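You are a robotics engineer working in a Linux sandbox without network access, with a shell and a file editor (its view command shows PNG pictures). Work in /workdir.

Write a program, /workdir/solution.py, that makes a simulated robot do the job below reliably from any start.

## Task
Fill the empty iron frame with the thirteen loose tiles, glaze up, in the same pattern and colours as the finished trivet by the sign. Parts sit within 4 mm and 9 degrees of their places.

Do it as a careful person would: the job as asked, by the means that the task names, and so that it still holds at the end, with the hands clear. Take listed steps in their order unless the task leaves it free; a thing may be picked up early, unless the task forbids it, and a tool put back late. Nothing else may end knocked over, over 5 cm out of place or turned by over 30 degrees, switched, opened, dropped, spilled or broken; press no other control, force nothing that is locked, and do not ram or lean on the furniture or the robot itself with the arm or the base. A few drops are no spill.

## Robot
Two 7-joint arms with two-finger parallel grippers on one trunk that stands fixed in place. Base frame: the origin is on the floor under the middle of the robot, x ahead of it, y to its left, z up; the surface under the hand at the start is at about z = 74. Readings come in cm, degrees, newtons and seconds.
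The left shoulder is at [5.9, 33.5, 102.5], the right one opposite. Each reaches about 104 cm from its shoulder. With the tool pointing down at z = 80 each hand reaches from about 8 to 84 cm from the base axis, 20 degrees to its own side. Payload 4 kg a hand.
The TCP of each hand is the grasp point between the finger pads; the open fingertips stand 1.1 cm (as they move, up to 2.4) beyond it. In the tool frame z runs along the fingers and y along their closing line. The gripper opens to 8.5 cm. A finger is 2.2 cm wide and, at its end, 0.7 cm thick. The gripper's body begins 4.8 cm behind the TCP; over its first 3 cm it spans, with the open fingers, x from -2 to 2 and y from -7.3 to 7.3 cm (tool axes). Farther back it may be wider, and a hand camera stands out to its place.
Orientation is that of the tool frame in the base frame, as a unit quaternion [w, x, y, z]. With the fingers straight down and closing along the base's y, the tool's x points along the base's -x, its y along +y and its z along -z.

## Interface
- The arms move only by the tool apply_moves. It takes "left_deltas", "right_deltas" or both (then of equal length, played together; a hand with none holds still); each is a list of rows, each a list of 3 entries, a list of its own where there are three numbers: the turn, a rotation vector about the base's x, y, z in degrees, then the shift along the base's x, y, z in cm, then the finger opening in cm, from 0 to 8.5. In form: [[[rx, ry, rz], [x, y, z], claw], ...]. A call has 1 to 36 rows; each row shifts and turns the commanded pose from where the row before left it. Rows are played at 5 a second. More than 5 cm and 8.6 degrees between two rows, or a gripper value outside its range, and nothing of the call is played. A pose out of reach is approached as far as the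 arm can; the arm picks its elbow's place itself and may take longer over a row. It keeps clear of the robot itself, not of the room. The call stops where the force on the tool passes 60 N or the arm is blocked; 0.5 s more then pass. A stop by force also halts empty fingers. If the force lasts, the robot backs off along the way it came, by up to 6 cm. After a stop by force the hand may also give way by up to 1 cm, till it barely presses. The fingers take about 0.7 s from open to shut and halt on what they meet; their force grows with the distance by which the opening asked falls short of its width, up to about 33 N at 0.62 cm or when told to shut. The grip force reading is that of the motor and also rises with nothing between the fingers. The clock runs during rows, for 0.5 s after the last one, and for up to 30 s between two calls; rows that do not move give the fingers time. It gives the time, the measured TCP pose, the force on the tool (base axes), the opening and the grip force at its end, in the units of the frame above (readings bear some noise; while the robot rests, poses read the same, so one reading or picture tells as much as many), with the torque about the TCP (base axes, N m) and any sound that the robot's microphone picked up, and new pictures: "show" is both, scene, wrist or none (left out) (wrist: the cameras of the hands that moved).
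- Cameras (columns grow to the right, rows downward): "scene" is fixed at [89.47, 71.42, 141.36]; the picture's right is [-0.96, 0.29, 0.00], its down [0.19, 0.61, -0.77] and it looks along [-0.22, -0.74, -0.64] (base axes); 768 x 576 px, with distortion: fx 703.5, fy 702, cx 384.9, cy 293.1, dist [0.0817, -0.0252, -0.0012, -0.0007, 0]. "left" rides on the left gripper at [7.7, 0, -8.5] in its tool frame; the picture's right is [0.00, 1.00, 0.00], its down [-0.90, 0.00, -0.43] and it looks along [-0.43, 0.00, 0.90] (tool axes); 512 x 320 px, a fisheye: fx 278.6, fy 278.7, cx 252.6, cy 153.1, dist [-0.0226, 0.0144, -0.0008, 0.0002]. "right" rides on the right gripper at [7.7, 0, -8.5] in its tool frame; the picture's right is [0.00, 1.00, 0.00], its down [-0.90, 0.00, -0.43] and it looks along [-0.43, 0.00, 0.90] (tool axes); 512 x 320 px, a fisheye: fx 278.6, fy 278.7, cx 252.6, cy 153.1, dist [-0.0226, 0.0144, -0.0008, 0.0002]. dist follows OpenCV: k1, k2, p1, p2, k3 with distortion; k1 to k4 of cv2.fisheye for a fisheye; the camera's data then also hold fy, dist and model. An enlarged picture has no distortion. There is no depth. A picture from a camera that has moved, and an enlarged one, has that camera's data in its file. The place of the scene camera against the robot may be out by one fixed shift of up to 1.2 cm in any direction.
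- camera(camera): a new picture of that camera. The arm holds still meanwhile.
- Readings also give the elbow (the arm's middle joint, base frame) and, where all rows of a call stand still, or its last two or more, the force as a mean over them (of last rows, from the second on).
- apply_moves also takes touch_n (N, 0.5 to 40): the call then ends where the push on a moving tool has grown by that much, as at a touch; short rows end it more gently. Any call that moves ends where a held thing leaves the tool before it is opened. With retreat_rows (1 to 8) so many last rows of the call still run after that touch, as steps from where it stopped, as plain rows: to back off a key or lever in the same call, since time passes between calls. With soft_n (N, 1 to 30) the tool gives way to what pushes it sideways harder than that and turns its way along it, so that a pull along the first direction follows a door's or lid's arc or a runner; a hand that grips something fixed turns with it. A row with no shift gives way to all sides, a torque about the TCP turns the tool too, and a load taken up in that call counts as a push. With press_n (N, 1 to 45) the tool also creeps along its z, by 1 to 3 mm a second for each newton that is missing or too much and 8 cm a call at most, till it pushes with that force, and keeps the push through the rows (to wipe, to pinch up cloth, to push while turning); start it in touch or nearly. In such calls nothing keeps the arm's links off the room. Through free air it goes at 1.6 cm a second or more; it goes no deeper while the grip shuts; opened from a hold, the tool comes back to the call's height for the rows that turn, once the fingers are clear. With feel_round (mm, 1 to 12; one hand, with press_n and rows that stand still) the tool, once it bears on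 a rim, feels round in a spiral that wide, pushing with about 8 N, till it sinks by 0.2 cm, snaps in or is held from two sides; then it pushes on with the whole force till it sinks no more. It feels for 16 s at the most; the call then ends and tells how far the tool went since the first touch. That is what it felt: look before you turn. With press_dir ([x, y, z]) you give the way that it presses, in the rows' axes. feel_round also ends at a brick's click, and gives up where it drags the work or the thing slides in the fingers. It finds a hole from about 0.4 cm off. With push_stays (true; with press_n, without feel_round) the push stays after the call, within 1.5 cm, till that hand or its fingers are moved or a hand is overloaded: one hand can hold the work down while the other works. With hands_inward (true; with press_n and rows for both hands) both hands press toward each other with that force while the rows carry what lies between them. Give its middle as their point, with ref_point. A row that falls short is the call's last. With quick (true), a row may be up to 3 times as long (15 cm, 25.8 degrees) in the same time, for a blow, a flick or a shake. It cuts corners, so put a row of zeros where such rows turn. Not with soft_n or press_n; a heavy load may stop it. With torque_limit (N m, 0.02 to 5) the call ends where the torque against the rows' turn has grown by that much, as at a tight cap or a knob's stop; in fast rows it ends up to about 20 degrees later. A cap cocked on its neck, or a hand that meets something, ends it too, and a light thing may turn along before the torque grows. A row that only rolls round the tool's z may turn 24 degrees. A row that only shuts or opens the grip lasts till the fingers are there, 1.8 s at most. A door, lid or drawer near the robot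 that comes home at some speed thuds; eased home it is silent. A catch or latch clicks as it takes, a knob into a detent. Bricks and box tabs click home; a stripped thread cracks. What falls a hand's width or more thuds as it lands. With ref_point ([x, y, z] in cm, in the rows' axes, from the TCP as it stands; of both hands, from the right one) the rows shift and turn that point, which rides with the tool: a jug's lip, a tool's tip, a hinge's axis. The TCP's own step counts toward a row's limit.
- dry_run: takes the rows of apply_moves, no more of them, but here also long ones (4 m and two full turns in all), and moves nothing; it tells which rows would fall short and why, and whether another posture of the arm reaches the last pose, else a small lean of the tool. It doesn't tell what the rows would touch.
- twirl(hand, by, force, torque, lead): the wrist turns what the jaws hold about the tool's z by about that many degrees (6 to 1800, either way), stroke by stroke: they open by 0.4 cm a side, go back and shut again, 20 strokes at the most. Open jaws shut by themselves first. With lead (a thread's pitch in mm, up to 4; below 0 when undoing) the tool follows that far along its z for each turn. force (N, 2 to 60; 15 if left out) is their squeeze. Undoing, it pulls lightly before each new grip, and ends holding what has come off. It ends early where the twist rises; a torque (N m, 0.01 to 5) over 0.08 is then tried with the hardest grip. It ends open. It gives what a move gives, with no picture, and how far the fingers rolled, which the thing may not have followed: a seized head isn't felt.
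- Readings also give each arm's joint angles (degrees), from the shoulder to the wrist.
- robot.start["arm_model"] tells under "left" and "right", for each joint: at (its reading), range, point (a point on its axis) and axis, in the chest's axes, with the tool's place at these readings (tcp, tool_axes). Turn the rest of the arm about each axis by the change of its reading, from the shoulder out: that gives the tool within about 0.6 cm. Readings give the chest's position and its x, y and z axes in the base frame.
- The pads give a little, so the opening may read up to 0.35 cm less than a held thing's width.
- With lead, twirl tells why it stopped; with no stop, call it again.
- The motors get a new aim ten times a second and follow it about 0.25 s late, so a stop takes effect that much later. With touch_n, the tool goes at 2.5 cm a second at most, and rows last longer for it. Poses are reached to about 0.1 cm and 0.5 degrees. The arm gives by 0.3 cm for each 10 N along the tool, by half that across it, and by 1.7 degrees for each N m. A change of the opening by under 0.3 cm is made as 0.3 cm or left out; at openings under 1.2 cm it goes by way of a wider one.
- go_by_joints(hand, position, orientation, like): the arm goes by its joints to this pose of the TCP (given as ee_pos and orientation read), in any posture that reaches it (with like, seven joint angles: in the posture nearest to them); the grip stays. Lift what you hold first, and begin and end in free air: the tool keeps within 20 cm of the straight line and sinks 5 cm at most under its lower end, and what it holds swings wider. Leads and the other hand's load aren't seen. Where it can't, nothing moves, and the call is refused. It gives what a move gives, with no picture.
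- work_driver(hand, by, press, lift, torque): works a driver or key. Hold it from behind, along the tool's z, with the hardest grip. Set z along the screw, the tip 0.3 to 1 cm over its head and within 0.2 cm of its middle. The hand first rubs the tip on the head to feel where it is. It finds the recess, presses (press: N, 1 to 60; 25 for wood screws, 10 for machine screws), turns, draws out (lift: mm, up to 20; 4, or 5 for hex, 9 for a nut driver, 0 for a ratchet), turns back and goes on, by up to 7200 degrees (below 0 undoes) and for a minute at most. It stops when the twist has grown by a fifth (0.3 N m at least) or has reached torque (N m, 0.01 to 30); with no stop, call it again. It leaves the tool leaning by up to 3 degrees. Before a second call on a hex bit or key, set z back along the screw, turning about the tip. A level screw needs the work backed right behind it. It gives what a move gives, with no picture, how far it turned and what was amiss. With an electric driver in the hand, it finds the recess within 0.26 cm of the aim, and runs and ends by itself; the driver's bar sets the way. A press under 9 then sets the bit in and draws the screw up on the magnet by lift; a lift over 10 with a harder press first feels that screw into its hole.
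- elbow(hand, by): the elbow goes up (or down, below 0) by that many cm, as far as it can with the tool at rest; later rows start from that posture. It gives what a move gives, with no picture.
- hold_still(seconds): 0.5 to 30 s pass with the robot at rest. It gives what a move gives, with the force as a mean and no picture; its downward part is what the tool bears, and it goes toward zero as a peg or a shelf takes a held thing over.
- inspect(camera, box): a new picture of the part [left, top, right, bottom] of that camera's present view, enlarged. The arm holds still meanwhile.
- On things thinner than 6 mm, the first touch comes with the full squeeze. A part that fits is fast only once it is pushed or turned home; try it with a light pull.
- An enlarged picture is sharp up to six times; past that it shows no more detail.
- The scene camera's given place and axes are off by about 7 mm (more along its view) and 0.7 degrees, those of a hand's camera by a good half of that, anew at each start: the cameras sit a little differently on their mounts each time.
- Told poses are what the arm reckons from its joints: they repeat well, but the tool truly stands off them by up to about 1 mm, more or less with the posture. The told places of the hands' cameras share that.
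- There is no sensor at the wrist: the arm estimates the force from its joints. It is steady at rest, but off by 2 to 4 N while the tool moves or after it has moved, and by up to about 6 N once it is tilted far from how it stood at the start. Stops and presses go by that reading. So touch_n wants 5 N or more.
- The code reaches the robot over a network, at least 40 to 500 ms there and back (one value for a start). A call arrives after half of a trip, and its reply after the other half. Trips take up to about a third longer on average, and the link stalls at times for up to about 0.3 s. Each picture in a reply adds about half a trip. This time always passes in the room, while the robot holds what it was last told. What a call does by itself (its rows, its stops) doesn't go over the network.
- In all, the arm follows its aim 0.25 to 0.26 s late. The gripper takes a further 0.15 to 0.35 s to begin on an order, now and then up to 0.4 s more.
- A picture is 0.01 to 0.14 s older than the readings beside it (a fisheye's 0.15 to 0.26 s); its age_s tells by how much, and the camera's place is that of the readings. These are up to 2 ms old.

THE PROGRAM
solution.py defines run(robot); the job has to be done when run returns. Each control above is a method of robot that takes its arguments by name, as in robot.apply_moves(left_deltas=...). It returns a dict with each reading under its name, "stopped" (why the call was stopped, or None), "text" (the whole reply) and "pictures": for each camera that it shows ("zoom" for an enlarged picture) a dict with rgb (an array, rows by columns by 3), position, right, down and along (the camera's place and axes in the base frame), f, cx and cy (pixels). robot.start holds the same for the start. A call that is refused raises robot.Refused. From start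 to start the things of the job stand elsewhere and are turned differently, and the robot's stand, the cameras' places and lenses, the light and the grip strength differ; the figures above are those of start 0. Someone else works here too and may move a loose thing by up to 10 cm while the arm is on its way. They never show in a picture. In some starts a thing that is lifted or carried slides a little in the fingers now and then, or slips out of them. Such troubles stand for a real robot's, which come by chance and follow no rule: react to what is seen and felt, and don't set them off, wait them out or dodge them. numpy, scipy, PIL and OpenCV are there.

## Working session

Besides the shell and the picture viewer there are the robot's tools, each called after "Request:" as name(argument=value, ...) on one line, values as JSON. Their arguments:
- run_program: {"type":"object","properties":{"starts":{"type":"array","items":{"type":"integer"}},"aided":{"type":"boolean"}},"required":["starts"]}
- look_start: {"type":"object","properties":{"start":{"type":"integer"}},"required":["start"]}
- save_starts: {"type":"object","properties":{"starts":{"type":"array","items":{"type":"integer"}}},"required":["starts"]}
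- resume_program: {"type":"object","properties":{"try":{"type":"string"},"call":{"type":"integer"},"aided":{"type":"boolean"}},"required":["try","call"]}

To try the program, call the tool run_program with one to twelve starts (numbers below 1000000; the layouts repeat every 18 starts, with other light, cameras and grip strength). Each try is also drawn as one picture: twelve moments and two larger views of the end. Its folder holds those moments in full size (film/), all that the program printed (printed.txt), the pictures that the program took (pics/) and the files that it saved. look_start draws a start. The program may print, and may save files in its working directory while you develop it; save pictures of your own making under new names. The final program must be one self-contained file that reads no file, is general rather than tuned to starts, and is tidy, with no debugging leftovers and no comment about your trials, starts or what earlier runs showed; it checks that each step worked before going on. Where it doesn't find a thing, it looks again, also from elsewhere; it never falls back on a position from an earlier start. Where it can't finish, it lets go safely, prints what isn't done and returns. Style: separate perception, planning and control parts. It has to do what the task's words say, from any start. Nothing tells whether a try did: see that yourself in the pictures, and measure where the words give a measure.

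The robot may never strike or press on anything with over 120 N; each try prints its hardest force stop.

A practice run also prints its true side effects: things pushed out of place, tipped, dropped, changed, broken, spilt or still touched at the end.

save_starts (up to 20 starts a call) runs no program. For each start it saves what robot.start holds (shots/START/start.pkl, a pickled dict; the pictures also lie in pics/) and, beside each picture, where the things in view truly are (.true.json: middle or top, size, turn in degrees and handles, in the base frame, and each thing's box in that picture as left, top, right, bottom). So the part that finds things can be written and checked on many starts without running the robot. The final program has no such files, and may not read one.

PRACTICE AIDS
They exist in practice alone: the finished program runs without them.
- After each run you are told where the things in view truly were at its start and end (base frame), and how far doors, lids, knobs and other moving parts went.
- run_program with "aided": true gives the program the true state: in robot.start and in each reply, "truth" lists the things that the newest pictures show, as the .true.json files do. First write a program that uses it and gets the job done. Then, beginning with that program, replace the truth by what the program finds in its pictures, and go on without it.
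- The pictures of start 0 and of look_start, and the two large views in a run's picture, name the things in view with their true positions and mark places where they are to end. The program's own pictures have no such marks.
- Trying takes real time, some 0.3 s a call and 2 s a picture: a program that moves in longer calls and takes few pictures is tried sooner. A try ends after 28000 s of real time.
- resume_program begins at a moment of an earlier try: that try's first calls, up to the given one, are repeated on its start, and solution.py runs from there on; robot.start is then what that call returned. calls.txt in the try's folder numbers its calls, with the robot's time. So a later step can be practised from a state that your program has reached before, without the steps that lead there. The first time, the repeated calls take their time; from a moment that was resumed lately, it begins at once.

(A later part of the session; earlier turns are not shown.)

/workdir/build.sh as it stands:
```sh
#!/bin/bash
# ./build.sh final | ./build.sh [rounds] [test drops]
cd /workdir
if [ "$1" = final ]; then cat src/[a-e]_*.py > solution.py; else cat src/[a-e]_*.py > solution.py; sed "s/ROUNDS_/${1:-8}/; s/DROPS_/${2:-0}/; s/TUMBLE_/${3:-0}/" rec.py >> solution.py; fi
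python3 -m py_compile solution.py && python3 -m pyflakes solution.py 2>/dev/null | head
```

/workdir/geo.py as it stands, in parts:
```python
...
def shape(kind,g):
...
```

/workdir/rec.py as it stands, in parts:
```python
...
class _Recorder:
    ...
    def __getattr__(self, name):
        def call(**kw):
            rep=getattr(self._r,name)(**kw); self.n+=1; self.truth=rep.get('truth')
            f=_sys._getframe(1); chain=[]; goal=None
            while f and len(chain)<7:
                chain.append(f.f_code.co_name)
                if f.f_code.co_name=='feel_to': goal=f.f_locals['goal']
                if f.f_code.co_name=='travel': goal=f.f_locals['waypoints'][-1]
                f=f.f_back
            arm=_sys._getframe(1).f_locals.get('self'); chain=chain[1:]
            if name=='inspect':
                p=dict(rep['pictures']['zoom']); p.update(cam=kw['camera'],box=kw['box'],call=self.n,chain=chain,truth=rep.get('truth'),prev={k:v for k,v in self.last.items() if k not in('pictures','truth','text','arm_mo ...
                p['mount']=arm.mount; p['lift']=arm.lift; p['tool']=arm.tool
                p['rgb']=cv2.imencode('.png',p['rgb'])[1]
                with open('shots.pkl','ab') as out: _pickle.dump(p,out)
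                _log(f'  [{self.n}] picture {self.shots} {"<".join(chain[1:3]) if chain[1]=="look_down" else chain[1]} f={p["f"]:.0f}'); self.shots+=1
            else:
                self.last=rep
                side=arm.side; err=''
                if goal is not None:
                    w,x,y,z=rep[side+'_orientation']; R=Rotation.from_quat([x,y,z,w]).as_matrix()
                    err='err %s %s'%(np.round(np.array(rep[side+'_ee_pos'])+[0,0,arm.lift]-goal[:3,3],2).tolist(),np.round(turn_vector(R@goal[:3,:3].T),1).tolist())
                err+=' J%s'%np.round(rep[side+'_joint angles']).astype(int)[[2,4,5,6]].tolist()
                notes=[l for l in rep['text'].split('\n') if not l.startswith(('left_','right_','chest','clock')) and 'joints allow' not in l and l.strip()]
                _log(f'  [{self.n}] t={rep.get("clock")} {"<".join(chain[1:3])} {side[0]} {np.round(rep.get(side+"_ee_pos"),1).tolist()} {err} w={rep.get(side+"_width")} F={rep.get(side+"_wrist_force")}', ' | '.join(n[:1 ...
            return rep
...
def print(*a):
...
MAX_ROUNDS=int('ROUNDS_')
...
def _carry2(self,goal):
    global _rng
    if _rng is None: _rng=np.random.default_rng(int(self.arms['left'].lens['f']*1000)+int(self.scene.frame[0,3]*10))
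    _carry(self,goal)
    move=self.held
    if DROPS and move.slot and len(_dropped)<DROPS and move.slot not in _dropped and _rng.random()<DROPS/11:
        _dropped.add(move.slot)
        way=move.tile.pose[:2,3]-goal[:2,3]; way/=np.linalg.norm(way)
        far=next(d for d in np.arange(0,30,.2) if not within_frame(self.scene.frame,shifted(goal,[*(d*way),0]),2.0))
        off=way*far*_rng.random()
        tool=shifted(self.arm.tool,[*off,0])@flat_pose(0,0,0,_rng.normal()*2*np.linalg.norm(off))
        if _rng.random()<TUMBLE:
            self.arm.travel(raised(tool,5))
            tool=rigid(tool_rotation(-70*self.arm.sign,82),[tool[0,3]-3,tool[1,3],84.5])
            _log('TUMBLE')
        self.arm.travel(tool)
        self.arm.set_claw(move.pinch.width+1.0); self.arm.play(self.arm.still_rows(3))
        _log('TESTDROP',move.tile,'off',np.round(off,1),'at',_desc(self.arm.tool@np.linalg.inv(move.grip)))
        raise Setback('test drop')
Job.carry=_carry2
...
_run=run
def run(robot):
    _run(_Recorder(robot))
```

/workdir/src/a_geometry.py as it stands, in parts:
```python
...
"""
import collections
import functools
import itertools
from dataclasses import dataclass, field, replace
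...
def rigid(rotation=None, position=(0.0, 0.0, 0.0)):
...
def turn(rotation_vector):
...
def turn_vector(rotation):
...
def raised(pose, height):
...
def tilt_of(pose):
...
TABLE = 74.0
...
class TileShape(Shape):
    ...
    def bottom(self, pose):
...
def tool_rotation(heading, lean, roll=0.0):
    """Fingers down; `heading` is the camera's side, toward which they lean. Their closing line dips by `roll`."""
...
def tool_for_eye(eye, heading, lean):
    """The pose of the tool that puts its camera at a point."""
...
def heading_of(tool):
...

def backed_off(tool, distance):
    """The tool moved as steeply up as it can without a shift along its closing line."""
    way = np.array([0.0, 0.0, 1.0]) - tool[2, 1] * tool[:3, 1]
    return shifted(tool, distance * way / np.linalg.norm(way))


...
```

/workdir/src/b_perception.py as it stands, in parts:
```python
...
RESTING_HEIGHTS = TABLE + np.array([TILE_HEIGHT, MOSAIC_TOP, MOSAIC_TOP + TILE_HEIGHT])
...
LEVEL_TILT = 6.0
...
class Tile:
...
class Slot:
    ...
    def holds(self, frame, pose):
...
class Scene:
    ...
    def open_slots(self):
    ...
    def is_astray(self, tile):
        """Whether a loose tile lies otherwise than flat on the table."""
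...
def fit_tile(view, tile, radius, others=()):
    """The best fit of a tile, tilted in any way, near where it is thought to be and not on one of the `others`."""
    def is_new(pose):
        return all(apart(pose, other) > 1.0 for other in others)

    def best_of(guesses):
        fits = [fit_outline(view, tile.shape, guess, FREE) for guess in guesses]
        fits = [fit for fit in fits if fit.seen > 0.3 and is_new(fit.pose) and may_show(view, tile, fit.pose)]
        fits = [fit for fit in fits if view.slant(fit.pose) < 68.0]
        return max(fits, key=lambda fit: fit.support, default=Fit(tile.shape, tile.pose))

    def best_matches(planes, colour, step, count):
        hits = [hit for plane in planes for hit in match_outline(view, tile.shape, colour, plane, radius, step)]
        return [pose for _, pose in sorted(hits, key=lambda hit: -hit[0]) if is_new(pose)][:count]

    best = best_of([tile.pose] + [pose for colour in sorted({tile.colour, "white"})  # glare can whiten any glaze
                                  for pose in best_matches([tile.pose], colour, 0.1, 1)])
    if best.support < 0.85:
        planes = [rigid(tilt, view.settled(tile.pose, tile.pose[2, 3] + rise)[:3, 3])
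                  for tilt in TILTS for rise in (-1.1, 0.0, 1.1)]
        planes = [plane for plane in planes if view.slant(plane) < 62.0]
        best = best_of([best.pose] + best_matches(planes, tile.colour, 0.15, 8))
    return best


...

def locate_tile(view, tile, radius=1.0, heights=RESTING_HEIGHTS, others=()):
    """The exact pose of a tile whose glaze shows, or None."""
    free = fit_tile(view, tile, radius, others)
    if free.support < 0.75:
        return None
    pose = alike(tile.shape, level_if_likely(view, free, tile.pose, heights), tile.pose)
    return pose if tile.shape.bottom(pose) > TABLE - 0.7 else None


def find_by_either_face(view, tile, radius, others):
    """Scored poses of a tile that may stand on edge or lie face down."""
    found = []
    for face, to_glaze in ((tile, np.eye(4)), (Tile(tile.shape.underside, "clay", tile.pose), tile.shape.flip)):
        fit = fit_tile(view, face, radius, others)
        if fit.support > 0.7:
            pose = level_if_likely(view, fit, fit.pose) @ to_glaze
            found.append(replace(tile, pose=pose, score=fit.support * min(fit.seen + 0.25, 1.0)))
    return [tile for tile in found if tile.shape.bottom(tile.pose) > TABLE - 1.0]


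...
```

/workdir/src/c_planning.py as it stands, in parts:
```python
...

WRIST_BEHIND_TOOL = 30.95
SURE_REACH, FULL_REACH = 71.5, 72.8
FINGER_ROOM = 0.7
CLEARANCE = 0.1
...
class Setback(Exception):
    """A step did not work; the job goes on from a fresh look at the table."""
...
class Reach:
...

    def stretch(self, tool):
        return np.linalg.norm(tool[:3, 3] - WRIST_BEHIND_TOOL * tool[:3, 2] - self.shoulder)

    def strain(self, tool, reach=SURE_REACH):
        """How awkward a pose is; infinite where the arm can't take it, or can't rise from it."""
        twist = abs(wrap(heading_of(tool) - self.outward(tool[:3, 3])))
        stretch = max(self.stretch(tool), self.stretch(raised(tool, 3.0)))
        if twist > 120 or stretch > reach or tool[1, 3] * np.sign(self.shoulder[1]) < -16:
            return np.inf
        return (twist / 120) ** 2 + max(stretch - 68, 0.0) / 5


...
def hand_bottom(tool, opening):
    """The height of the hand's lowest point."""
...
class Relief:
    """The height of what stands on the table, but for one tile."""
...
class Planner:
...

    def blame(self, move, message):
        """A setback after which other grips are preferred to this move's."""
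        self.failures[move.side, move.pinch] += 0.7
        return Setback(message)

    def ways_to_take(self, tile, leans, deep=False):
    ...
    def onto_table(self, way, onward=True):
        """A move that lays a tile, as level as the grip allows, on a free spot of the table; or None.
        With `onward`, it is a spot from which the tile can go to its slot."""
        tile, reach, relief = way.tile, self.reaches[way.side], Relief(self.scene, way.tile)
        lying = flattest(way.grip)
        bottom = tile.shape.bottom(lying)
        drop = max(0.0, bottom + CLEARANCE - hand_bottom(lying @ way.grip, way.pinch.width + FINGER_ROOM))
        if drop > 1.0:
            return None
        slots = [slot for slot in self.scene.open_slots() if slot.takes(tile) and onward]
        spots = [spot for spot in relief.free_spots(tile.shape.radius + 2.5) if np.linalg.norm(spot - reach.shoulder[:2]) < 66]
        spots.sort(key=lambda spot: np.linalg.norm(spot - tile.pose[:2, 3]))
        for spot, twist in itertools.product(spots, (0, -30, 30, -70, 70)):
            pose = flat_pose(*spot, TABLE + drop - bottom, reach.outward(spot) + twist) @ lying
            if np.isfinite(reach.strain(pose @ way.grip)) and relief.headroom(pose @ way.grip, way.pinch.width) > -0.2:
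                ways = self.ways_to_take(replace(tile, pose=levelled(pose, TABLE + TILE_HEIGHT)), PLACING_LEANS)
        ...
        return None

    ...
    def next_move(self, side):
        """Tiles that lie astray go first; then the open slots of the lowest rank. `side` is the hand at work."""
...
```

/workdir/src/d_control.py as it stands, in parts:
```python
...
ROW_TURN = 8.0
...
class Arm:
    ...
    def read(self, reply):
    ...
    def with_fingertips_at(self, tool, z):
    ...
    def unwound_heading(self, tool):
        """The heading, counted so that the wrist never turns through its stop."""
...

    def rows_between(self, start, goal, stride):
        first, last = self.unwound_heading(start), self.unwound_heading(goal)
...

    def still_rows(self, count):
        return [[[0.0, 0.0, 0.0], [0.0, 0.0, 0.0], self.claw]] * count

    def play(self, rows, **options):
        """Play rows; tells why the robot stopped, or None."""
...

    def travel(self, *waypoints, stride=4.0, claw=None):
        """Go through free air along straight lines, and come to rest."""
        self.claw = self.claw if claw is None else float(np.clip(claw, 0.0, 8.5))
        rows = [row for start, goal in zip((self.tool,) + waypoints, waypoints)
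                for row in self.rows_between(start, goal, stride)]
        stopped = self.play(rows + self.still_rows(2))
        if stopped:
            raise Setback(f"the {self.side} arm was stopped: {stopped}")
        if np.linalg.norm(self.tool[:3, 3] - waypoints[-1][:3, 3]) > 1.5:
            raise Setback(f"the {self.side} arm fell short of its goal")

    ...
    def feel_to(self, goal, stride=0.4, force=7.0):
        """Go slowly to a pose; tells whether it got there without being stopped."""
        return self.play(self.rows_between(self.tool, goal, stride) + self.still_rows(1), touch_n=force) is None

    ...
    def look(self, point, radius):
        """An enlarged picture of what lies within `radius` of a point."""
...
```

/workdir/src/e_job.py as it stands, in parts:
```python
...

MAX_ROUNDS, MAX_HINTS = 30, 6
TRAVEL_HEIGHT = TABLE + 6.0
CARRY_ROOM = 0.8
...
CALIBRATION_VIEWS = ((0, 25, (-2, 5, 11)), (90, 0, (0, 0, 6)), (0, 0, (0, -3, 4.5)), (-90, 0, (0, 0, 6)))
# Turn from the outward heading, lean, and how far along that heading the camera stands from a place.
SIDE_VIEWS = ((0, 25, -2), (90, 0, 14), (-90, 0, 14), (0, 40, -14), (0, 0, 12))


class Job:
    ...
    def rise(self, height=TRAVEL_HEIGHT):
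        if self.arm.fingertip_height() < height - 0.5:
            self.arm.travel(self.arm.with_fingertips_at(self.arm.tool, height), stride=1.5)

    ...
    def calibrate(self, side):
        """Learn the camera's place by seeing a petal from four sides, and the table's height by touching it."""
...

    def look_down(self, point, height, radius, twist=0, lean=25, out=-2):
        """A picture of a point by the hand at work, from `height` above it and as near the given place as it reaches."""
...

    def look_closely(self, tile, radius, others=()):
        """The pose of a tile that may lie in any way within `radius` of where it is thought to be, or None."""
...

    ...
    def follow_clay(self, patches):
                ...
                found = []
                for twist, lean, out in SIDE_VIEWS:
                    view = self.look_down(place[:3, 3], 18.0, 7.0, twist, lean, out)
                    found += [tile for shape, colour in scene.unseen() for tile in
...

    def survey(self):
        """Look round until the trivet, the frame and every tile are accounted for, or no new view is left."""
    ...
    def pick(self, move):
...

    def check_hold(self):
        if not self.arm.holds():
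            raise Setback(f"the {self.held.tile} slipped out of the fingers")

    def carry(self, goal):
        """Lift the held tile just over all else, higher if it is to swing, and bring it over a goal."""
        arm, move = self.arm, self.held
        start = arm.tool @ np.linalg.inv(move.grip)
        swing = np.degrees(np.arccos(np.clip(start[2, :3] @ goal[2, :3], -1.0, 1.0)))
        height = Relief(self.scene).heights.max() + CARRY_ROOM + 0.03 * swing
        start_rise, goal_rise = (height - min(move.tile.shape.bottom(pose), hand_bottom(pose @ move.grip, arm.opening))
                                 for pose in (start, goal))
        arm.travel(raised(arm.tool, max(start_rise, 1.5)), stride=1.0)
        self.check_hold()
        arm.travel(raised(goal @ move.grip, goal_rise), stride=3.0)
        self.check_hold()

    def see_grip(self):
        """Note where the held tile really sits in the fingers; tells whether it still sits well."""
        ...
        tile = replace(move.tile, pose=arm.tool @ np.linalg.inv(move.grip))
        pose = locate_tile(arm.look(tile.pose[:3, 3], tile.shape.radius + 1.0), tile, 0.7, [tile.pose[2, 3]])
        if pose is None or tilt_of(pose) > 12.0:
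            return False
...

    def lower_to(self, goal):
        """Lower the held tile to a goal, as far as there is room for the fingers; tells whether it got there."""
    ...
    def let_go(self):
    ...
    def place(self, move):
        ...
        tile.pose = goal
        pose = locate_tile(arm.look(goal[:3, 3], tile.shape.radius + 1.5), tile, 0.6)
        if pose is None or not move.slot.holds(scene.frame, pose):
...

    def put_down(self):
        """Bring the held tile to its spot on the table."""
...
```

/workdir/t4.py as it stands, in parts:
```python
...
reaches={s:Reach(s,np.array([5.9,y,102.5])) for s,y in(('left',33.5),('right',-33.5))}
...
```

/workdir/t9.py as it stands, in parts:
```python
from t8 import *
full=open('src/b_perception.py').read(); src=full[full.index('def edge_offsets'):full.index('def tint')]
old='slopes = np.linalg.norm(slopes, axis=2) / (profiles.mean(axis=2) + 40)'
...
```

```bash
cd /workdir && cp -r src tmp/src_v3 && python3 - <<'EOF'
import re
def sub(f,a,b,n=1):
    s=open(f).read(); assert s.count(a)>=1,(f,a); 
    if n==1: assert s.count(a)==1,(f,a,s.count(a))
    open(f,'w').write(s.replace(a,b))
A,B,C,D,E=['src/%s.py'%n for n in ('a_geometry','b_perception','c_planning','d_control','e_job')]
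sub(A,"import collections\n","import collections\nimport contextlib\n")
sub(A,'''def backed_off(tool, distance):''','''def eased(tool):
    """The tool without any roll or backward lean, which both strain the wrist."""
    lean = np.degrees(np.arctan2(tool[2, 0], -tool[2, 2]))
    return rigid(tool_rotation(heading_of(tool), max(lean, 0.0)), tool[:3, 3])


def backed_off(tool, distance):''')

# perception
sub(B,'''        best = best_of([best.pose] + best_matches(planes, tile.colour, 0.15, 8))
    return best''','''        return max(best, best_of([best.pose] + best_matches(planes, tile.colour, 0.15, 8)), key=lambda fit: fit.support)
    return best''')
sub(B,'''def locate_tile(view, tile, radius=1.0, heights=RESTING_HEIGHTS, others=()):
    """The exact pose of a tile whose glaze shows, or None."""
    free = fit_tile(view, tile, radius, others)
    if free.support < 0.75:''','''def locate_tile(view, tile, radius=1.0, heights=RESTING_HEIGHTS, others=(), support=0.75):
    """The exact pose of a tile whose glaze shows, or None."""
    free = fit_tile(view, tile, radius, others)
    if free.support < support:''')
sub(B,'''    """Scored poses of a tile that may stand on edge or lie face down."""
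    found = []
    for face, to_glaze in ((tile, np.eye(4)), (Tile(tile.shape.underside, "clay", tile.pose), tile.shape.flip)):
''','''    """Scored poses of a tile that may stand on edge or lie face down. The underside's faint edges count for less."""
    found, underside = [], Tile(tile.shape.underside, "clay", tile.pose)
    for face, to_glaze, weight in ((tile, np.eye(4), 1.0), (underside, tile.shape.flip, 0.85)):
''')
sub(B,"score=fit.support * min(","score=weight * fit.support * min(")

# planning
sub(C,'''WRIST_BEHIND_TOOL = 30.95
SURE_REACH, FULL_REACH = 71.5, 72.8
''','''UPPER_ARM, FOREARM, WRIST_BEHIND_TOOL = 42.1, 31.4, 30.95
LEAST_REACH, SURE_REACH, FULL_REACH = 26.5, 71.5, 72.8
WRIST_BEND = 108.0
''')
sub(C,'''    def stretch(self, tool):
        return np.linalg.norm(tool[:3, 3] - WRIST_BEHIND_TOOL * tool[:3, 2] - self.shoulder)
''','''    def to_wrist(self, tool):
        return tool[:3, 3] - WRIST_BEHIND_TOOL * tool[:3, 2] - self.shoulder

    def takes(self, tool, reach=SURE_REACH):
        """Whether a pose is within the range of the elbow, and of the wrist even with the elbow swung halfway aside."""
        way = self.to_wrist(tool)
        stretch = np.linalg.norm(way)
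        if not LEAST_REACH < stretch < reach:
            return False
        ahead = tool[:3, 2] @ way / stretch
        up = (tool[2, 2] * stretch - ahead * way[2]) / np.hypot(*way[:2])
        aside = np.sqrt(max(1 - ahead ** 2 - up ** 2, 0.0))
        dip = np.arccos((FOREARM ** 2 + stretch ** 2 - UPPER_ARM ** 2) / (2 * FOREARM * stretch))
        return np.cos(dip) * ahead - np.sin(dip) * (up + aside) / np.sqrt(2) > np.cos(np.radians(WRIST_BEND))
''')
sub(C,'''        stretch = max(self.stretch(tool), self.stretch(raised(tool, 3.0)))
        if twist > 120 or stretch > reach or tool[1, 3] * np.sign(self.shoulder[1]) < -16:
            return np.inf
        return (twist / 120) ** 2 + max(stretch - 68, 0.0) / 5
''','''        higher, across = raised(tool, 3.0), -tool[1, 3] * np.sign(self.shoulder[1])
        if twist > 120 or across > 16 or not (self.takes(tool, reach) and self.takes(higher, reach)):
            return np.inf
        return (twist / 120) ** 2 + max(np.linalg.norm(self.to_wrist(higher)) - 68, 0.0) / 5
''')
sub(C,'''    def blame(self, move, message):
        """A setback after which other grips are preferred to this move's."""
        self.failures[move.side, move.pinch] += 0.7
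        return Setback(message)
''','''    def blame(self, move):
        """From now on, prefer other grips to that of a move that went wrong."""
        self.failures[move.side, move.pinch] += 0.7
''')
sub(C,"(0, -30, 30, -70, 70)","(0, -30, 30, -70, 70, -105, 105)")

# control
s=open(D).read()
i=s.index("    def rows_between"); j=s.index("    def still_rows")
s=s[:i]+'''    def poses_between(self, start, goal, stride):
        first, last = self.unwound_heading(start), self.unwound_heading(goal)
        bearing = turn([0, 0, -first]) @ start[:3, :3]
        swing = turn_vector(turn([0, 0, -last]) @ goal[:3, :3] @ bearing.T)
        shift = goal[:3, 3] - start[:3, 3]
        count = int(max(1, np.ceil(np.linalg.norm(shift) / stride),
                        np.ceil(np.linalg.norm(np.abs(swing) + [0, 0, abs(last - first)]) / ROW_TURN)))
        return [rigid(turn([0, 0, first + part * (last - first)]) @ turn(part * swing) @ bearing, start[:3, 3] + part * shift)
                for part in np.arange(1, count + 1) / count]

    def course(self, goal, stride):
        """The poses, one for each row, on the straight way to a goal. The heading turns far only with an eased wrist."""
        stops = [self.tool, goal]
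        if abs(self.unwound_heading(goal) - self.unwound_heading(self.tool)) > 20.0:
            stops[1:1] = [eased(stop) for stop in stops if tilt_of(np.linalg.inv(stop) @ eased(stop)) > 12.0]
        return [pose for start, end in zip(stops, stops[1:]) for pose in self.poses_between(start, end, stride)]

    def rows_to(self, goal, stride):
        poses = [self.tool] + self.course(goal, stride)
        return [[turn_vector(after[:3, :3] @ before[:3, :3].T).tolist(), (after - before)[:3, 3].tolist(), self.claw]
                for before, after in zip(poses, poses[1:])]

'''+s[j:]
open(D,'w').write(s)
sub(D,'''    def travel(self, *waypoints, stride=4.0, claw=None):
        """Go through free air along straight lines, and come to rest."""
        self.claw = self.claw if claw is None else float(np.clip(claw, 0.0, 8.5))
        rows = [row for start, goal in zip((self.tool,) + waypoints, waypoints)
                for row in self.rows_between(start, goal, stride)]
        stopped = self.play(rows + self.still_rows(2))
''','''    def travel(self, goal, stride=4.0, claw=None):
        """Go through free air, and come to rest."""
        self.claw = self.claw if claw is None else float(np.clip(claw, 0.0, 8.5))
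        stopped = self.play(self.rows_to(goal, stride) + self.still_rows(2))
''')
sub(D,"waypoints[-1][:3, 3]","goal[:3, 3]")
sub(D,"self.rows_between(self.tool, goal, stride)","self.rows_to(goal, stride)")

# job
sub(E,'''# Turn from the outward heading, lean, and how far along that heading the camera stands from a place.
SIDE_VIEWS = ((0, 25, -2), (90, 0, 14), (-90, 0, 14), (0, 40, -14), (0, 0, 12))
''','''# Turn from the outward heading, lean, and place of the camera from a point, outward and across.
TOP_VIEW = (0, 25, (-2, 0))
SIDE_VIEWS = (TOP_VIEW, (90, 0, (0, 14)), (-90, 0, (0, -14)), (0, 0, (12, 0)), (0, 40, (-14, 0)), (90, 15, (-13, 4)))


@contextlib.contextmanager
def surviving_setbacks():
    try:
        yield
    except Setback as setback:
        print(f"Setback: {setback}.")
''')
sub(E,"self.arm.with_fingertips_at(self.arm.tool, height)","self.arm.with_fingertips_at(eased(self.arm.tool), height)")
s=open(E).read()
i=s.index("    def look_down"); j=s.index("    def look_closely")
s=s[:i]+'''    def look_down(self, point, height, radius, viewpoint=TOP_VIEW):
        """A picture of a point by the hand at work, from `height` above it and as near a viewpoint as it reaches."""
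        arm, (twist, lean, (out, across)) = self.arm, viewpoint
        outward = arm.reach.outward(point)
        tools = [tool_for_eye(point + turn([0, 0, outward]) @ [out + shift, across, height], outward + twist, lean)
                 for shift in sorted(range(-30, 21, 2), key=abs)]
        arm.travel(next(filter(arm.reach.takes, tools), tools[0]), claw=8.5)
        return arm.look(point, radius)

'''+s[j:]
i=s.index("    def carry"); j=s.index("    def see_grip")
s=s[:i]+'''    def carry(self, goal):
        """Lift the held tile until it and the hand clear all else, however they turn, and bring it over a goal."""
        arm, move = self.arm, self.held
        end, to_tile = goal @ move.grip, np.linalg.inv(move.grip)
        depth = max(tool[2, 3] - min(move.tile.shape.bottom(tool @ to_tile), hand_bottom(tool, arm.opening))
                    for tool in [arm.tool] + arm.course(end, 10.0))
        height = Relief(self.scene).heights.max() + CARRY_ROOM + depth
        arm.travel(raised(arm.tool, max(height - arm.tool[2, 3], 1.5)), stride=1.0)
        self.check_hold()
        arm.travel(raised(end, max(height - end[2, 3], 1.5)), stride=3.0)
        self.check_hold()

'''+s[j:]
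i=s.index("    def put_down"); j=s.index("def run(robot)")
s=s[:i]+'''    def put_down(self, spot):
        """Lay the held tile on a spot of the table."""
        move = self.held
        self.carry(spot)
        if tilt_of(spot) < LEVEL_TILT:
            self.see_grip()
        self.lower_to(spot)
        self.let_go()
        self.scene.loose.append(replace(move.tile, pose=spot))

    def free_hand(self):
        """Get the hand empty and up. What it holds goes onto a free spot, else back where it lay, else straight down."""
        move = self.held
        if self.holds_tile():
            aside = self.planner.onto_table(move) or self.planner.onto_table(move, onward=False)
            for spot in [aside.spot, move.tile.pose] if aside else [move.tile.pose]:
                with surviving_setbacks():
                    if self.holds_tile():
                        self.put_down(spot)
        if self.holds_tile():
            self.arm.feel_to(self.arm.with_fingertips_at(self.arm.tool, TABLE))
        if self.held is not None:
            self.let_go()
        self.rise(TRAVEL_HEIGHT + 5.0)

    def carry_out(self, move):
        try:
            if move.slot:
                self.place(move)
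            else:
                self.pick(move)
                self.put_down(move.spot)
        except Setback:
            self.planner.blame(move)
            raise

    # ---------------------------------------------------------------------------- the whole

    def work_round(self):
        """Survey the table, then move tiles while that holds good; tells whether there was anything to do."""
        for side in ("right", "left"):
            if not self.arms[side].calibrated:
                self.calibrate(side)
        self.survey()
        moves = 0
        while (move := self.planner.next_move(self.arm.side)) is not None:
            moves += 1
            astray = self.scene.is_astray(move.tile)
            self.carry_out(move)
            if astray or moves > MAX_MOVES:
                break
        return moves > 0

    def work(self):
        for _ in range(MAX_ROUNDS):
            with surviving_setbacks():
                self.free_hand()
                if not self.work_round():
                    break
        for step in (self.free_hand, self.park):
            with surviving_setbacks():
                step()
        missing = [f"{slot.colour} {slot.shape.name}" for slot in self.scene.open_slots()]
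        print("Done." if self.scene.slots and not missing else f"Not done. Not in place: {', '.join(missing) or 'all tiles'}.")


'''+s[j:]
s=re.sub(r'raise self\.planner\.blame\(move, ',r'raise Setback(',s)
open(E,'w').write(s)
sub(E,"MAX_ROUNDS, MAX_HINTS = 30, 6","MAX_ROUNDS, MAX_MOVES, MAX_HINTS = 30, 25, 6")
sub(E,'''                for twist, lean, out in SIDE_VIEWS:
                    view = self.look_down(place[:3, 3], 18.0, 7.0, twist, lean, out)''','''                for viewpoint in SIDE_VIEWS:
                    view = self.look_down(place[:3, 3], 18.0, 7.0, viewpoint)''')
sub(E,'''    def check_hold(self):
        if not self.arm.holds():''','''    def holds_tile(self):
        return self.held is not None and self.arm.holds()

    def check_hold(self):
        if not self.holds_tile():''')
sub(E,'''        pose = locate_tile(arm.look(tile.pose[:3, 3], tile.shape.radius + 1.0), tile, 0.7, [tile.pose[2, 3]])
''','''        view = arm.look(tile.pose[:3, 3], tile.shape.radius + 1.0)
        pose = locate_tile(view, tile, 0.7, [tile.pose[2, 3]], support=0.65)  # the fingers shade its edges
''')
sub('rec.py',"goal=f.f_locals['waypoints'][-1]","goal=f.f_locals['goal']")
EOF
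grep -n "stretch(" src/*.py t4.py; ./build.sh 10 4 0.3; cat t4.py
```

```text
from dev import *
import sys
reaches={s:Reach(s,np.array([5.9,y,102.5])) for s,y in(('left',33.5),('right',-33.5))}
for st in range(18):
    T=json.load(open(f'shots/{st}/pics/000_scene.true.json'))['things']
    sc=Scene(slots=make_slots(['green','blue']*4))
    for t in T:
        sh,p=truth_pose(t)
        if sh is FRAME: sc.frame=p
        elif sh: sc.loose.append(Tile(sh,{CORNER:'white',STAR:'yellow'}.get(sh,t['name'].split()[0]),p))
    sc.trivet=flat_pose(130,0,76.3,0)
    P=Planner(sc,reaches); side='left'; out=[]; t0=time.time(); n=len(sc.loose)
    for k in range(25):
        m=P.next_move(side)
        if m is None: break
        side=m.side; lean=np.degrees(np.arccos(-m.grip[2,2]))
        out.append('%s%s%.0f%s%s'%(m.tile.colour[0],side[0].upper(),lean,'' if m.slot else '>','*'*int(m.pinch.cost)))
        if m.slot: m.slot.filled=True; sc.loose.remove(m.tile)
        else: m.tile.pose=m.spot
    print(st,n,len(sc.open_slots()),' '.join(out),'%.1fs'%(time.time()-t0))
```

```bash
cd /workdir && (python3 t4.py > tmp/t4.txt 2>&1 &) ; timeout 560 python3 t27.py 0 150; cat tmp/t4.txt
```

```text
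NONE 63 n=7 blue petal rel (9.34 -6.11 -0.60 yaw -112.9 tilt 85.5) top 77.7 miss [12.8 22.1  1.3 85.5] 3.5s
Counter({True: 139, 'skip': 10, False: 1})
0 13 0 wL0 wL20 wR12 wR12 yR16 bR0 bL8 bL0 bL16 gL0 gL8 gL16 gR0 3.8s
1 13 0 wL0 wL16 wR0 wR20 yR35> yR4 bR0 bR0 bL4 bL0 gL0 gL0 gR0 gR0 3.7s
2 13 0 wL0 wL12 wR8 wR8 yR12 bR0 bR0 bL0 bL8 gL0 gL8 gL12 gR0 3.1s
3 13 0 wL0 wR0 wR12 wL30> wL12 yL25> yL0 bL0 bL0 bL4 bR0 gR0 gL0 gL4 gL8 4.2s
4 13 0 wL0 wL16 wR0 wR35> wR4 yR16 bR0 bR12 bL0 bL0 gL0 gL0 gL8 gR0 3.3s
5 13 0 wL0 wL8 wR4 wR12 yR20 bR4 bR16 bL0 bL8 gL0 gL8 gL0 gR16 3.5s
6 13 0 wL0 wL20 wR0 wR12 yR16 bR0 bR0 bL0 bL0 gL0 gL0 gL16 gR0 4.0s
7 13 0 wL0 wL16 wR0 wR12 yR20 bR0 bR4 bL0 bL4 gL0 gL4 gL4 gR0 3.8s
8 13 0 wL0 wL8 wR8 wR4 yR20 bR0 bR0 bL0 bL4 gL0 gL4 gL20 gR0 3.9s
9 13 0 wL0 wL20 wR0 wR12 yR16 bR20 bL0 bL0 bL12 gL0 gL4 gL4 gR16 3.9s
10 13 0 wL0 wL16 wR0 wR50> wR8 yR12 bR0 bL0 bL0 bL0 gL0 gL0 gL8 gR0 4.8s
11 13 0 wL0 wL8 wR0 wR40> wR12 yR16 bR0 bL0 bL0 bL0 gL0 gL4 gL4 gR0 3.9s
12 13 0 wL0 wL16 wR0 wR12 yR25> yR4 bR0 bL0 bL4 bL4 gL0 gL0 gL8 gR0 4.7s
13 13 0 wL0 wL20 wR0 wR16 yR20 bR0 bL0 bL4 bL0 gL0 gL4 gL4 gR0 3.9s
14 13 0 wL0 wL16 wR0 wR30> wR8 yR16 bR0 bR16 bL0 bL8 gL0 gL8 gL12 gR0 4.5s
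15 13 0 wL0 wL8 wR0 wR35> wR8 yL20 bL0 bL8 bL0 bR4 gR16 gL0 gL8 gL4 4.9s
16 13 0 wL4 wR0 wL25> wL0 wR25> wR8 yR12 bR0 bR0 bL0 bL8 gL0 gL4 gL8 gR12 4.6s
17 13 0 wL0 wL16 wR0 wR20 yR16 bR0 bL0 bL0 bL8 gL0 gL0 gL4 gR8 3.9s
```

Request:
run_program(starts=[19,31,33,20,21,24,26,29], aided=true)

```text
start 19: the program ran to its end; ended at 4221 s after 735 calls; force stops 0; side effects: none; picture: runs/011_start19/film.png
truly, at the start (base frame, cm): empty iron frame middle [64.3, 5.0, 75.1], turned -77.0 degrees; star tile middle [87.0, -3.0, 74.8], turned 78.0 degrees; green petal tile middle [59.6, 22.1, 74.8], turned 24.0 degrees; green petal tile middle [69.6, -21.9, 74.8], turned -9.0 degrees; green petal tile middle [76.0, 30.3, 74.8], turned -148.0 degrees; green petal tile middle [61.9, -11.5, 74.8], turned 86.0 degrees; blue petal tile middle [68.6, -10.6, 74.8], turned 52.0 degrees; blue petal tile middle [67.0, 32.6, 74.8], turned -61.0 degrees; blue petal tile middle [53.2, -15.4, 74.8], turned 95.0 degrees; blue petal tile middle [69.1, 21.9, 74.8], turned 76.0 degrees; corner tile middle [57.1, 34.7, 74.8], turned 117.0 degrees; corner tile middle [56.5, -28.5, 74.8], turned 175.0 degrees; corner tile middle [79.1, 11.6, 74.8], turned 2.0 degrees; corner tile middle [83.6, -19.5, 74.8], turned 103.0 degrees
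truly, at the end (base frame, cm): empty iron frame middle [64.1, 4.9, 75.1], turned -77.0 degrees; star tile middle [64.2, 4.9, 76.2], turned 103.0 degrees; green petal tile middle [68.7, 6.0, 76.2], turned 16.0 degrees; green petal tile middle [70.5, -7.1, 74.8], turned 108.0 degrees; green petal tile middle [59.9, 3.9, 76.2], turned -168.0 degrees; green petal tile middle [63.0, 9.3, 76.2], turned 103.0 degrees; blue petal tile middle [58.7, 2.9, 77.8], turned -137.0 degrees; blue petal tile middle [66.5, 8.8, 76.2], turned 58.0 degrees; blue petal tile middle [62.0, 0.9, 76.2], turned -120.0 degrees; blue petal tile middle [69.2, 22.0, 74.8], turned 76.0 degrees; corner tile middle [64.2, 19.7, 74.8], turned 4.0 degrees; corner tile middle [61.4, 0.5, 76.2], turned -167.0 degrees; corner tile middle [66.8, 9.2, 76.2], turned 13.0 degrees; corner tile middle [60.0, 7.7, 76.2], turned 103.0 degrees
Setback: test drop.
Setback: test drop.
Setback: test drop.
Setback: the fingers did not get hold of the white corner.
Setback: the left arm fell short of its goal.
Setback: the left arm fell short of its goal.
Setback: test drop.
Setback: the fingers did not get hold of the green petal.
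Not done. Not in place: white corner, blue petal, blue petal, green petal, blue petal.

start 31: the program ran to its end; ended at 1272 s after 505 calls; force stops 0; side effects: none; picture: runs/011_start31/film.png
truly, at the start (base frame, cm): empty iron frame middle [65.3, 5.8, 75.1], turned -88.0 degrees; star tile middle [80.3, -10.0, 74.8], turned 54.0 degrees; green petal tile middle [57.4, 22.9, 74.8], turned 11.0 degrees; green petal tile middle [72.9, -21.6, 74.8], turned 34.0 degrees; green petal tile middle [75.7, 20.7, 74.8], turned 174.0 degrees; green petal tile middle [58.1, -6.9, 74.8], turned 132.0 degrees; blue petal tile middle [65.5, -10.5, 74.8], turned 88.0 degrees; blue petal tile middle [70.0, 27.6, 74.8], turned -26.0 degrees; blue petal tile middle [45.8, -12.7, 74.8], turned 87.0 degrees; blue petal tile middle [67.4, 18.7, 74.8], turned 86.0 degrees; corner tile middle [58.2, 39.2, 74.8], turned 87.0 degrees; corner tile middle [62.2, -28.3, 74.8], turned 169.0 degrees; corner tile middle [81.6, 8.6, 74.8], turned 2.0 degrees; corner tile middle [82.5, -22.0, 74.8], turned 118.0 degrees
truly, at the end (base frame, cm): empty iron frame middle [65.3, 5.8, 75.1], turned -88.0 degrees; star tile middle [65.3, 5.9, 76.2], turned 47.0 degrees; green petal tile middle [65.4, 1.3, 76.2], turned -90.0 degrees; green petal tile middle [69.9, 6.0, 76.2], turned 1.0 degrees; green petal tile middle [67.0, 11.8, 77.8], turned -164.0 degrees; green petal tile middle [65.2, 10.4, 76.2], turned 90.0 degrees; blue petal tile middle [62.1, 2.7, 76.2], turned -132.0 degrees; blue petal tile middle [68.5, 2.7, 76.2], turned -44.0 degrees; blue petal tile middle [62.0, 9.0, 76.2], turned 137.0 degrees; blue petal tile middle [68.5, 9.1, 76.2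], turned 45.0 degrees; corner tile middle [68.8, 9.5, 76.2], turned 2.0 degrees; corner tile middle [61.8, 2.2, 76.2], turned -178.0 degrees; corner tile middle [69.0, 2.4, 76.2], turned -88.0 degrees; corner tile middle [61.6, 9.3, 76.2], turned 91.0 degrees
Setback: test drop.
Setback: the blue petal does not lie as it did.
Setback: test drop.
Setback: test drop.
Not done. Not in place: green petal.

start 33: the program ran to its end; ended at 3708 s after 580 calls; force stops 0; side effects: none; picture: runs/011_start33/film.png
truly, at the start (base frame, cm): empty iron frame middle [68.4, 4.7, 75.1], turned -89.0 degrees; star tile middle [80.8, 3.0, 74.8], turned 15.0 degrees; green petal tile middle [48.0, 11.7, 74.8], turned 41.0 degrees; green petal tile middle [69.0, -17.6, 74.8], turned 57.0 degrees; green petal tile middle [77.8, 26.1, 74.8], turned 172.0 degrees; green petal tile middle [56.5, 2.2, 74.8], turned 106.0 degrees; blue petal tile middle [56.2, -9.2, 74.8], turned 82.0 degrees; blue petal tile middle [69.7, 29.9, 74.8], turned -35.0 degrees; blue petal tile middle [63.3, -10.1, 74.8], turned 108.0 degrees; blue petal tile middle [61.4, 22.0, 74.8], turned 88.0 degrees; corner tile middle [57.9, 34.8, 74.8], turned 60.0 degrees; corner tile middle [68.5, -28.3, 74.8], turned -164.0 degrees; corner tile middle [77.5, 18.0, 74.8], turned -2.0 degrees; corner tile middle [89.0, -13.3, 74.8], turned 90.0 degrees
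truly, at the end (base frame, cm): empty iron frame middle [68.4, 4.7, 75.1], turned -89.0 degrees; star tile middle [50.4, -1.7, 74.8], turned 148.0 degrees; green petal tile middle [48.0, 11.7, 74.8], turned 41.0 degrees; green petal tile middle [69.0, -17.6, 74.8], turned 57.0 degrees; green petal tile middle [77.8, 26.1, 74.8], turned 172.0 degrees; green petal tile middle [56.5, 2.2, 74.8], turned 106.0 degrees; blue petal tile middle [56.2, -9.2, 74.8], turned 82.0 degrees; blue petal tile middle [69.7, 29.9, 74.8], turned -35.0 degrees; blue petal tile middle [63.3, -10.1, 74.8], turned 108.0 degrees; blue petal tile middle [61.3, 22.1, 74.8], turned 89.0 degrees; corner tile middle [66.5, 19.2, 74.8], turned -103.0 degrees; corner tile middle [64.8, 1.1, 76.2], turned -179.0 degrees; corner tile middle [64.8, 8.3, 76.2], turned 91.0 degrees; corner tile middle [71.8, 8.3, 76.2], turned 0.0 degrees
Setback: the right arm was stopped: stopped in row 5 (right hand): the held thing left the tool; the commanded pose is now the measured one.
Setback: test drop.
Setback: test drop.
Setback: test drop.
Setback: the fingers did not get hold of the yellow star.
Setback: the right arm was stopped: stopped in row 6 (right hand): the held thing left the tool; the commanded pose is now the measured one.
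Setback: the yellow star does not lie as it did.
Setback: the yellow star does not lie as it did.
Not done. Not in place: white corner, yellow star, green petal, blue petal, green petal, blue petal, green petal, blue petal, green petal, blue petal.

start 20: the program ran to its end; ended at 2205 s after 408 calls; force stops 0; side effects: none; picture: runs/011_start20/film.png
truly, at the start (base frame, cm): empty iron frame middle [67.1, 3.7, 75.1], turned -94.0 degrees; star tile middle [77.3, -11.1, 74.8], turned 48.0 degrees; green petal tile middle [53.1, 16.2, 74.8], turned 6.0 degrees; green petal tile middle [67.6, -18.1, 74.8], turned 43.0 degrees; green petal tile middle [78.5, 23.9, 74.8], turned 159.0 degrees; green petal tile middle [53.9, -8.6, 74.8], turned 132.0 degrees; blue petal tile middle [64.5, -9.9, 74.8], turned 69.0 degrees; blue petal tile middle [63.5, 29.3, 74.8], turned -44.0 degrees; blue petal tile middle [50.2, -17.1, 74.8], turned 122.0 degrees; blue petal tile middle [68.9, 21.0, 74.8], turned 23.0 degrees; corner tile middle [62.1, 38.8, 74.8], turned 76.0 degrees; corner tile middle [69.6, -31.6, 74.8], turned -154.0 degrees; corner tile middle [80.1, 15.3, 74.8], turned 12.0 degrees; corner tile middle [77.4, -20.5, 74.8], turned 97.0 degrees
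truly, at the end (base frame, cm): empty iron frame middle [67.1, 3.7, 75.1], turned -94.0 degrees; star tile middle [77.3, -11.1, 74.8], turned 48.0 degrees; green petal tile middle [53.1, 16.2, 74.8], turned 6.0 degrees; green petal tile middle [67.6, -18.1, 74.8], turned 43.0 degrees; green petal tile middle [78.5, 23.9, 74.8], turned 159.0 degrees; green petal tile middle [53.9, -8.6, 74.8], turned 132.0 degrees; blue petal tile middle [64.4, -9.9, 74.8], turned 71.0 degrees; blue petal tile middle [63.5, 29.3, 74.8], turned -44.0 degrees; blue petal tile middle [50.2, -17.1, 74.8], turned 122.0 degrees; blue petal tile middle [68.9, 21.0, 74.8], turned 23.0 degrees; corner tile middle [58.9, -22.6, 74.8], turned -169.0 degrees; corner tile middle [48.0, 2.2, 74.8], turned -95.0 degrees; corner tile middle [80.1, 15.3, 74.8], turned 12.0 degrees; corner tile middle [77.4, -20.5, 74.8], turned 97.0 degrees
Setback: test drop.
Setback: the left arm fell short of its goal.
Setback: the fingers did not get hold of the white corner.
Setback: the white corner does not sit well in the fingers.
Setback: the left arm fell short of its goal.
Setback: the fingers did not get hold of the white corner.
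Setback: test drop.
Not done. Not in place: white corner, white corner, white corner, white corner, yellow star, green petal, blue petal, green petal, blue petal, green petal, blue petal, green petal, blue petal.

start 21: the program ran to its end; ended at 987 s after 444 calls; force stops 0; side effects: none; picture: runs/011_start21/film.png
truly, at the start (base frame, cm): empty iron frame middle [65.2, 3.6, 75.1], turned -92.0 degrees; star tile middle [81.6, 2.6, 74.8], turned 18.0 degrees; green petal tile middle [58.2, 23.1, 74.8], turned 7.0 degrees; green petal tile middle [67.8, -19.3, 74.8], turned 15.0 degrees; green petal tile middle [76.9, 25.7, 74.8], turned 172.0 degrees; green petal tile middle [50.3, -1.0, 74.8], turned 89.0 degrees; blue petal tile middle [67.4, -11.3, 74.8], turned 90.0 degrees; blue petal tile middle [71.1, 33.2, 74.8], turned -63.0 degrees; blue petal tile middle [51.9, -15.0, 74.8], turned 75.0 degrees; blue petal tile middle [66.6, 16.9, 74.8], turned 54.0 degrees; corner tile middle [57.6, 33.2, 74.8], turned 60.0 degrees; corner tile middle [57.2, -27.4, 74.8], turned -178.0 degrees; corner tile middle [85.0, 15.4, 74.8], turned 49.0 degrees; corner tile middle [77.8, -18.6, 74.8], turned 87.0 degrees
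truly, at the end (base frame, cm): empty iron frame middle [65.2, 3.6, 75.1], turned -92.0 degrees; star tile middle [65.2, 3.6, 76.2], turned 44.0 degrees; green petal tile middle [58.2, 23.1, 74.8], turned 7.0 degrees; green petal tile middle [67.8, -19.3, 74.8], turned 15.0 degrees; green petal tile middle [76.9, 25.7, 74.8], turned 172.0 degrees; green petal tile middle [50.3, -1.0, 74.8], turned 89.0 degrees; blue petal tile middle [67.4, -11.3, 74.8], turned 90.0 degrees; blue petal tile middle [68.4, 0.2, 76.2], turned -48.0 degrees; blue petal tile middle [62.0, 6.8, 76.2], turned 134.0 degrees; blue petal tile middle [66.3, 17.1, 74.8], turned 22.0 degrees; corner tile middle [68.6, -0.1, 76.2], turned -92.0 degrees; corner tile middle [61.5, 0.2, 76.2], turned 178.0 degrees; corner tile middle [68.9, 7.0, 76.2], turned -2.0 degrees; corner tile middle [61.7, 7.2, 76.2], turned 87.0 degrees
Setback: test drop.
Setback: the left arm was stopped: stopped in row 5 (left hand): the held thing left the tool; the commanded pose is now the measured one.
Setback: test drop.
Setback: test drop.
Setback: the yellow star does not lie as it did.
Setback: test drop.
Setback: the blue petal does not lie as it did.
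Not done. Not in place: green petal, green petal, blue petal, green petal, green petal, blue petal.

start 24: the program ran to its end; ended at 1464 s after 408 calls; force stops 0; side effects: none; picture: runs/011_start24/film.png
truly, at the start (base frame, cm): empty iron frame middle [64.8, 6.2, 75.1], turned -87.0 degrees; star tile middle [76.7, -7.0, 74.8], turned 23.0 degrees; green petal tile middle [49.2, 9.6, 74.8], turned 28.0 degrees; green petal tile middle [66.1, -20.1, 74.8], turned 33.0 degrees; green petal tile middle [82.0, 23.5, 74.8], turned -180.0 degrees; green petal tile middle [52.9, -9.8, 74.8], turned 138.0 degrees; blue petal tile middle [66.7, -10.7, 74.8], turned 64.0 degrees; blue petal tile middle [63.1, 30.3, 74.8], turned -25.0 degrees; blue petal tile middle [53.2, -19.2, 74.8], turned 120.0 degrees; blue petal tile middle [64.2, 21.5, 74.8], turned 61.0 degrees; corner tile middle [66.6, 40.6, 74.8], turned 105.0 degrees; corner tile middle [58.0, -29.4, 74.8], turned 180.0 degrees; corner tile middle [83.2, 14.6, 74.8], turned 17.0 degrees; corner tile middle [78.9, -22.5, 74.8], turned 131.0 degrees
truly, at the end (base frame, cm): empty iron frame middle [64.8, 6.2, 75.1], turned -87.0 degrees; star tile middle [76.7, -7.0, 74.8], turned 23.0 degrees; green petal tile middle [49.2, 9.6, 74.8], turned 28.0 degrees; green petal tile middle [66.1, -20.1, 74.8], turned 33.0 degrees; green petal tile middle [82.0, 23.5, 74.8], turned -180.0 degrees; green petal tile middle [52.9, -9.8, 74.8], turned 138.0 degrees; blue petal tile middle [66.7, -10.7, 74.8], turned 64.0 degrees; blue petal tile middle [68.1, 3.1, 76.2], turned -42.0 degrees; blue petal tile middle [53.2, -19.2, 74.8], turned 120.0 degrees; blue petal tile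 middle [67.4, 20.8, 74.8], turned -122.0 degrees; corner tile middle [61.0, 9.5, 76.2], turned 93.0 degrees; corner tile middle [44.4, -7.9, 74.8], turned -31.0 degrees; corner tile middle [68.1, 9.9, 76.2], turned 4.0 degrees; corner tile middle [61.4, 2.4, 76.2], turned -177.0 degrees
Setback: test drop.
Setback: test drop.
Setback: the fingers did not get hold of the white corner.
Setback: the fingers did not get hold of the white corner.
Setback: the fingers did not get hold of the white corner.
Setback: test drop.
Setback: the white corner does not lie as it did.
Not done. Not in place: white corner, yellow star, green petal, blue petal, green petal, blue petal, green petal, blue petal, green petal.

start 26: the program ran to its end; ended at 1851 s after 549 calls; force stops 0; side effects: none; picture: runs/011_start26/film.png
truly, at the start (base frame, cm): empty iron frame middle [65.8, 5.0, 75.1], turned -93.0 degrees; star tile middle [82.2, -6.2, 74.8], turned 49.0 degrees; green petal tile middle [54.1, 19.7, 74.8], turned 41.0 degrees; green petal tile middle [66.8, -22.7, 74.8], turned 58.0 degrees; green petal tile middle [82.6, 24.7, 74.8], turned 171.0 degrees; green petal tile middle [49.0, -5.4, 74.8], turned 118.0 degrees; blue petal tile middle [70.5, -10.4, 74.8], turned 82.0 degrees; blue petal tile middle [69.9, 26.4, 74.8], turned -11.0 degrees; blue petal tile middle [54.9, -17.1, 74.8], turned 117.0 degrees; blue petal tile middle [67.9, 18.2, 74.8], turned 61.0 degrees; corner tile middle [51.7, 37.4, 74.8], turned 78.0 degrees; corner tile middle [56.7, -27.2, 74.8], turned -162.0 degrees; corner tile middle [78.0, 17.1, 74.8], turned -4.0 degrees; corner tile middle [77.6, -20.0, 74.8], turned 110.0 degrees
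truly, at the end (base frame, cm): empty iron frame middle [65.8, 5.0, 75.1], turned -93.0 degrees; star tile middle [65.8, 5.0, 76.2], turned -3.0 degrees; green petal tile middle [54.1, 19.7, 74.8], turned 41.0 degrees; green petal tile middle [65.6, 0.4, 76.2], turned -93.0 degrees; green petal tile middle [82.6, 24.7, 74.8], turned 171.0 degrees; green petal tile middle [50.3, 3.6, 75.7], turned 13.0 degrees; blue petal tile middle [62.6, 8.3, 76.2], turned 134.0 degrees; blue petal tile middle [68.8, 1.7, 76.2], turned -49.0 degrees; blue petal tile middle [62.5, 1.8, 76.2], turned -138.0 degrees; blue petal tile middle [69.3, 8.0, 76.2], turned 43.0 degrees; corner tile middle [69.2, 1.3, 76.2], turned -92.0 degrees; corner tile middle [62.0, 1.6, 76.2], turned 177.0 degrees; corner tile middle [69.6, 8.4, 76.2], turned -3.0 degrees; corner tile middle [62.4, 8.7, 76.2], turned 87.0 degrees
Setback: test drop.
Setback: test drop.
Setback: test drop.
Setback: test drop.
Setback: the left arm was stopped: stopped in row 7 (left hand): the held thing left the tool; the commanded pose is now the measured one.
Not done. Not in place: green petal, green petal, green petal.

start 29: the program ran to its end; ended at 1039 s after 334 calls; force stops 0; side effects: none; picture: runs/011_start29/film.png
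truly, at the start (base frame, cm): empty iron frame middle [63.3, 4.0, 75.1], turned -81.0 degrees; star tile middle [79.3, -13.7, 74.8], turned 10.0 degrees; green petal tile middle [55.0, 17.5, 74.8], turned 29.0 degrees; green petal tile middle [71.6, -18.3, 74.8], turned -12.0 degrees; green petal tile middle [76.1, 27.5, 74.8], turned -153.0 degrees; green petal tile middle [59.2, -10.9, 74.8], turned 127.0 degrees; blue petal tile middle [69.4, -10.4, 74.8], turned 50.0 degrees; blue petal tile middle [66.5, 32.2, 74.8], turned -34.0 degrees; blue petal tile middle [46.8, -5.6, 74.8], turned 75.0 degrees; blue petal tile middle [64.1, 19.4, 74.8], turned 73.0 degrees; corner tile middle [56.9, 33.9, 74.8], turned 64.0 degrees; corner tile middle [58.7, -26.1, 74.8], turned -177.0 degrees; corner tile middle [78.1, 16.9, 74.8], turned 23.0 degrees; corner tile middle [94.5, -15.1, 74.8], turned 120.0 degrees
truly, at the end (base frame, cm): empty iron frame middle [63.2, 4.0, 75.1], turned -81.0 degrees; star tile middle [63.3, 4.0, 76.2], turned 10.0 degrees; green petal tile middle [64.0, -0.5, 76.2], turned -80.0 degrees; green petal tile middle [71.6, -18.3, 74.8], turned -12.0 degrees; green petal tile middle [76.1, 27.5, 74.8], turned -153.0 degrees; green petal tile middle [59.2, -10.9, 74.8], turned 127.0 degrees; blue petal tile middle [67.0, 1.3, 76.2], turned -38.0 degrees; blue petal tile middle [66.5, 32.2, 74.8], turned -34.0 degrees; blue petal tile middle [60.1, 6.9, 77.1], turned 110.0 degrees; blue petal tile middle [64.1, 19.4, 74.8], turned 73.0 degrees; corner tile middle [59.3, 7.0, 76.2], turned 99.0 degrees; corner tile middle [60.4, 0.0, 76.2], turned -171.0 degrees; corner tile middle [66.2, 8.0, 76.2], turned 11.0 degrees; corner tile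 middle [67.3, 0.9, 76.2], turned -81.0 degrees
Setback: the white corner does not lie as it did.
Setback: test drop.
Setback: the fingers did not get hold of the blue petal.
Setback: the blue petal does not lie as it did.
Not done. Not in place: green petal, blue petal, green petal, blue petal, green petal, blue petal.
```

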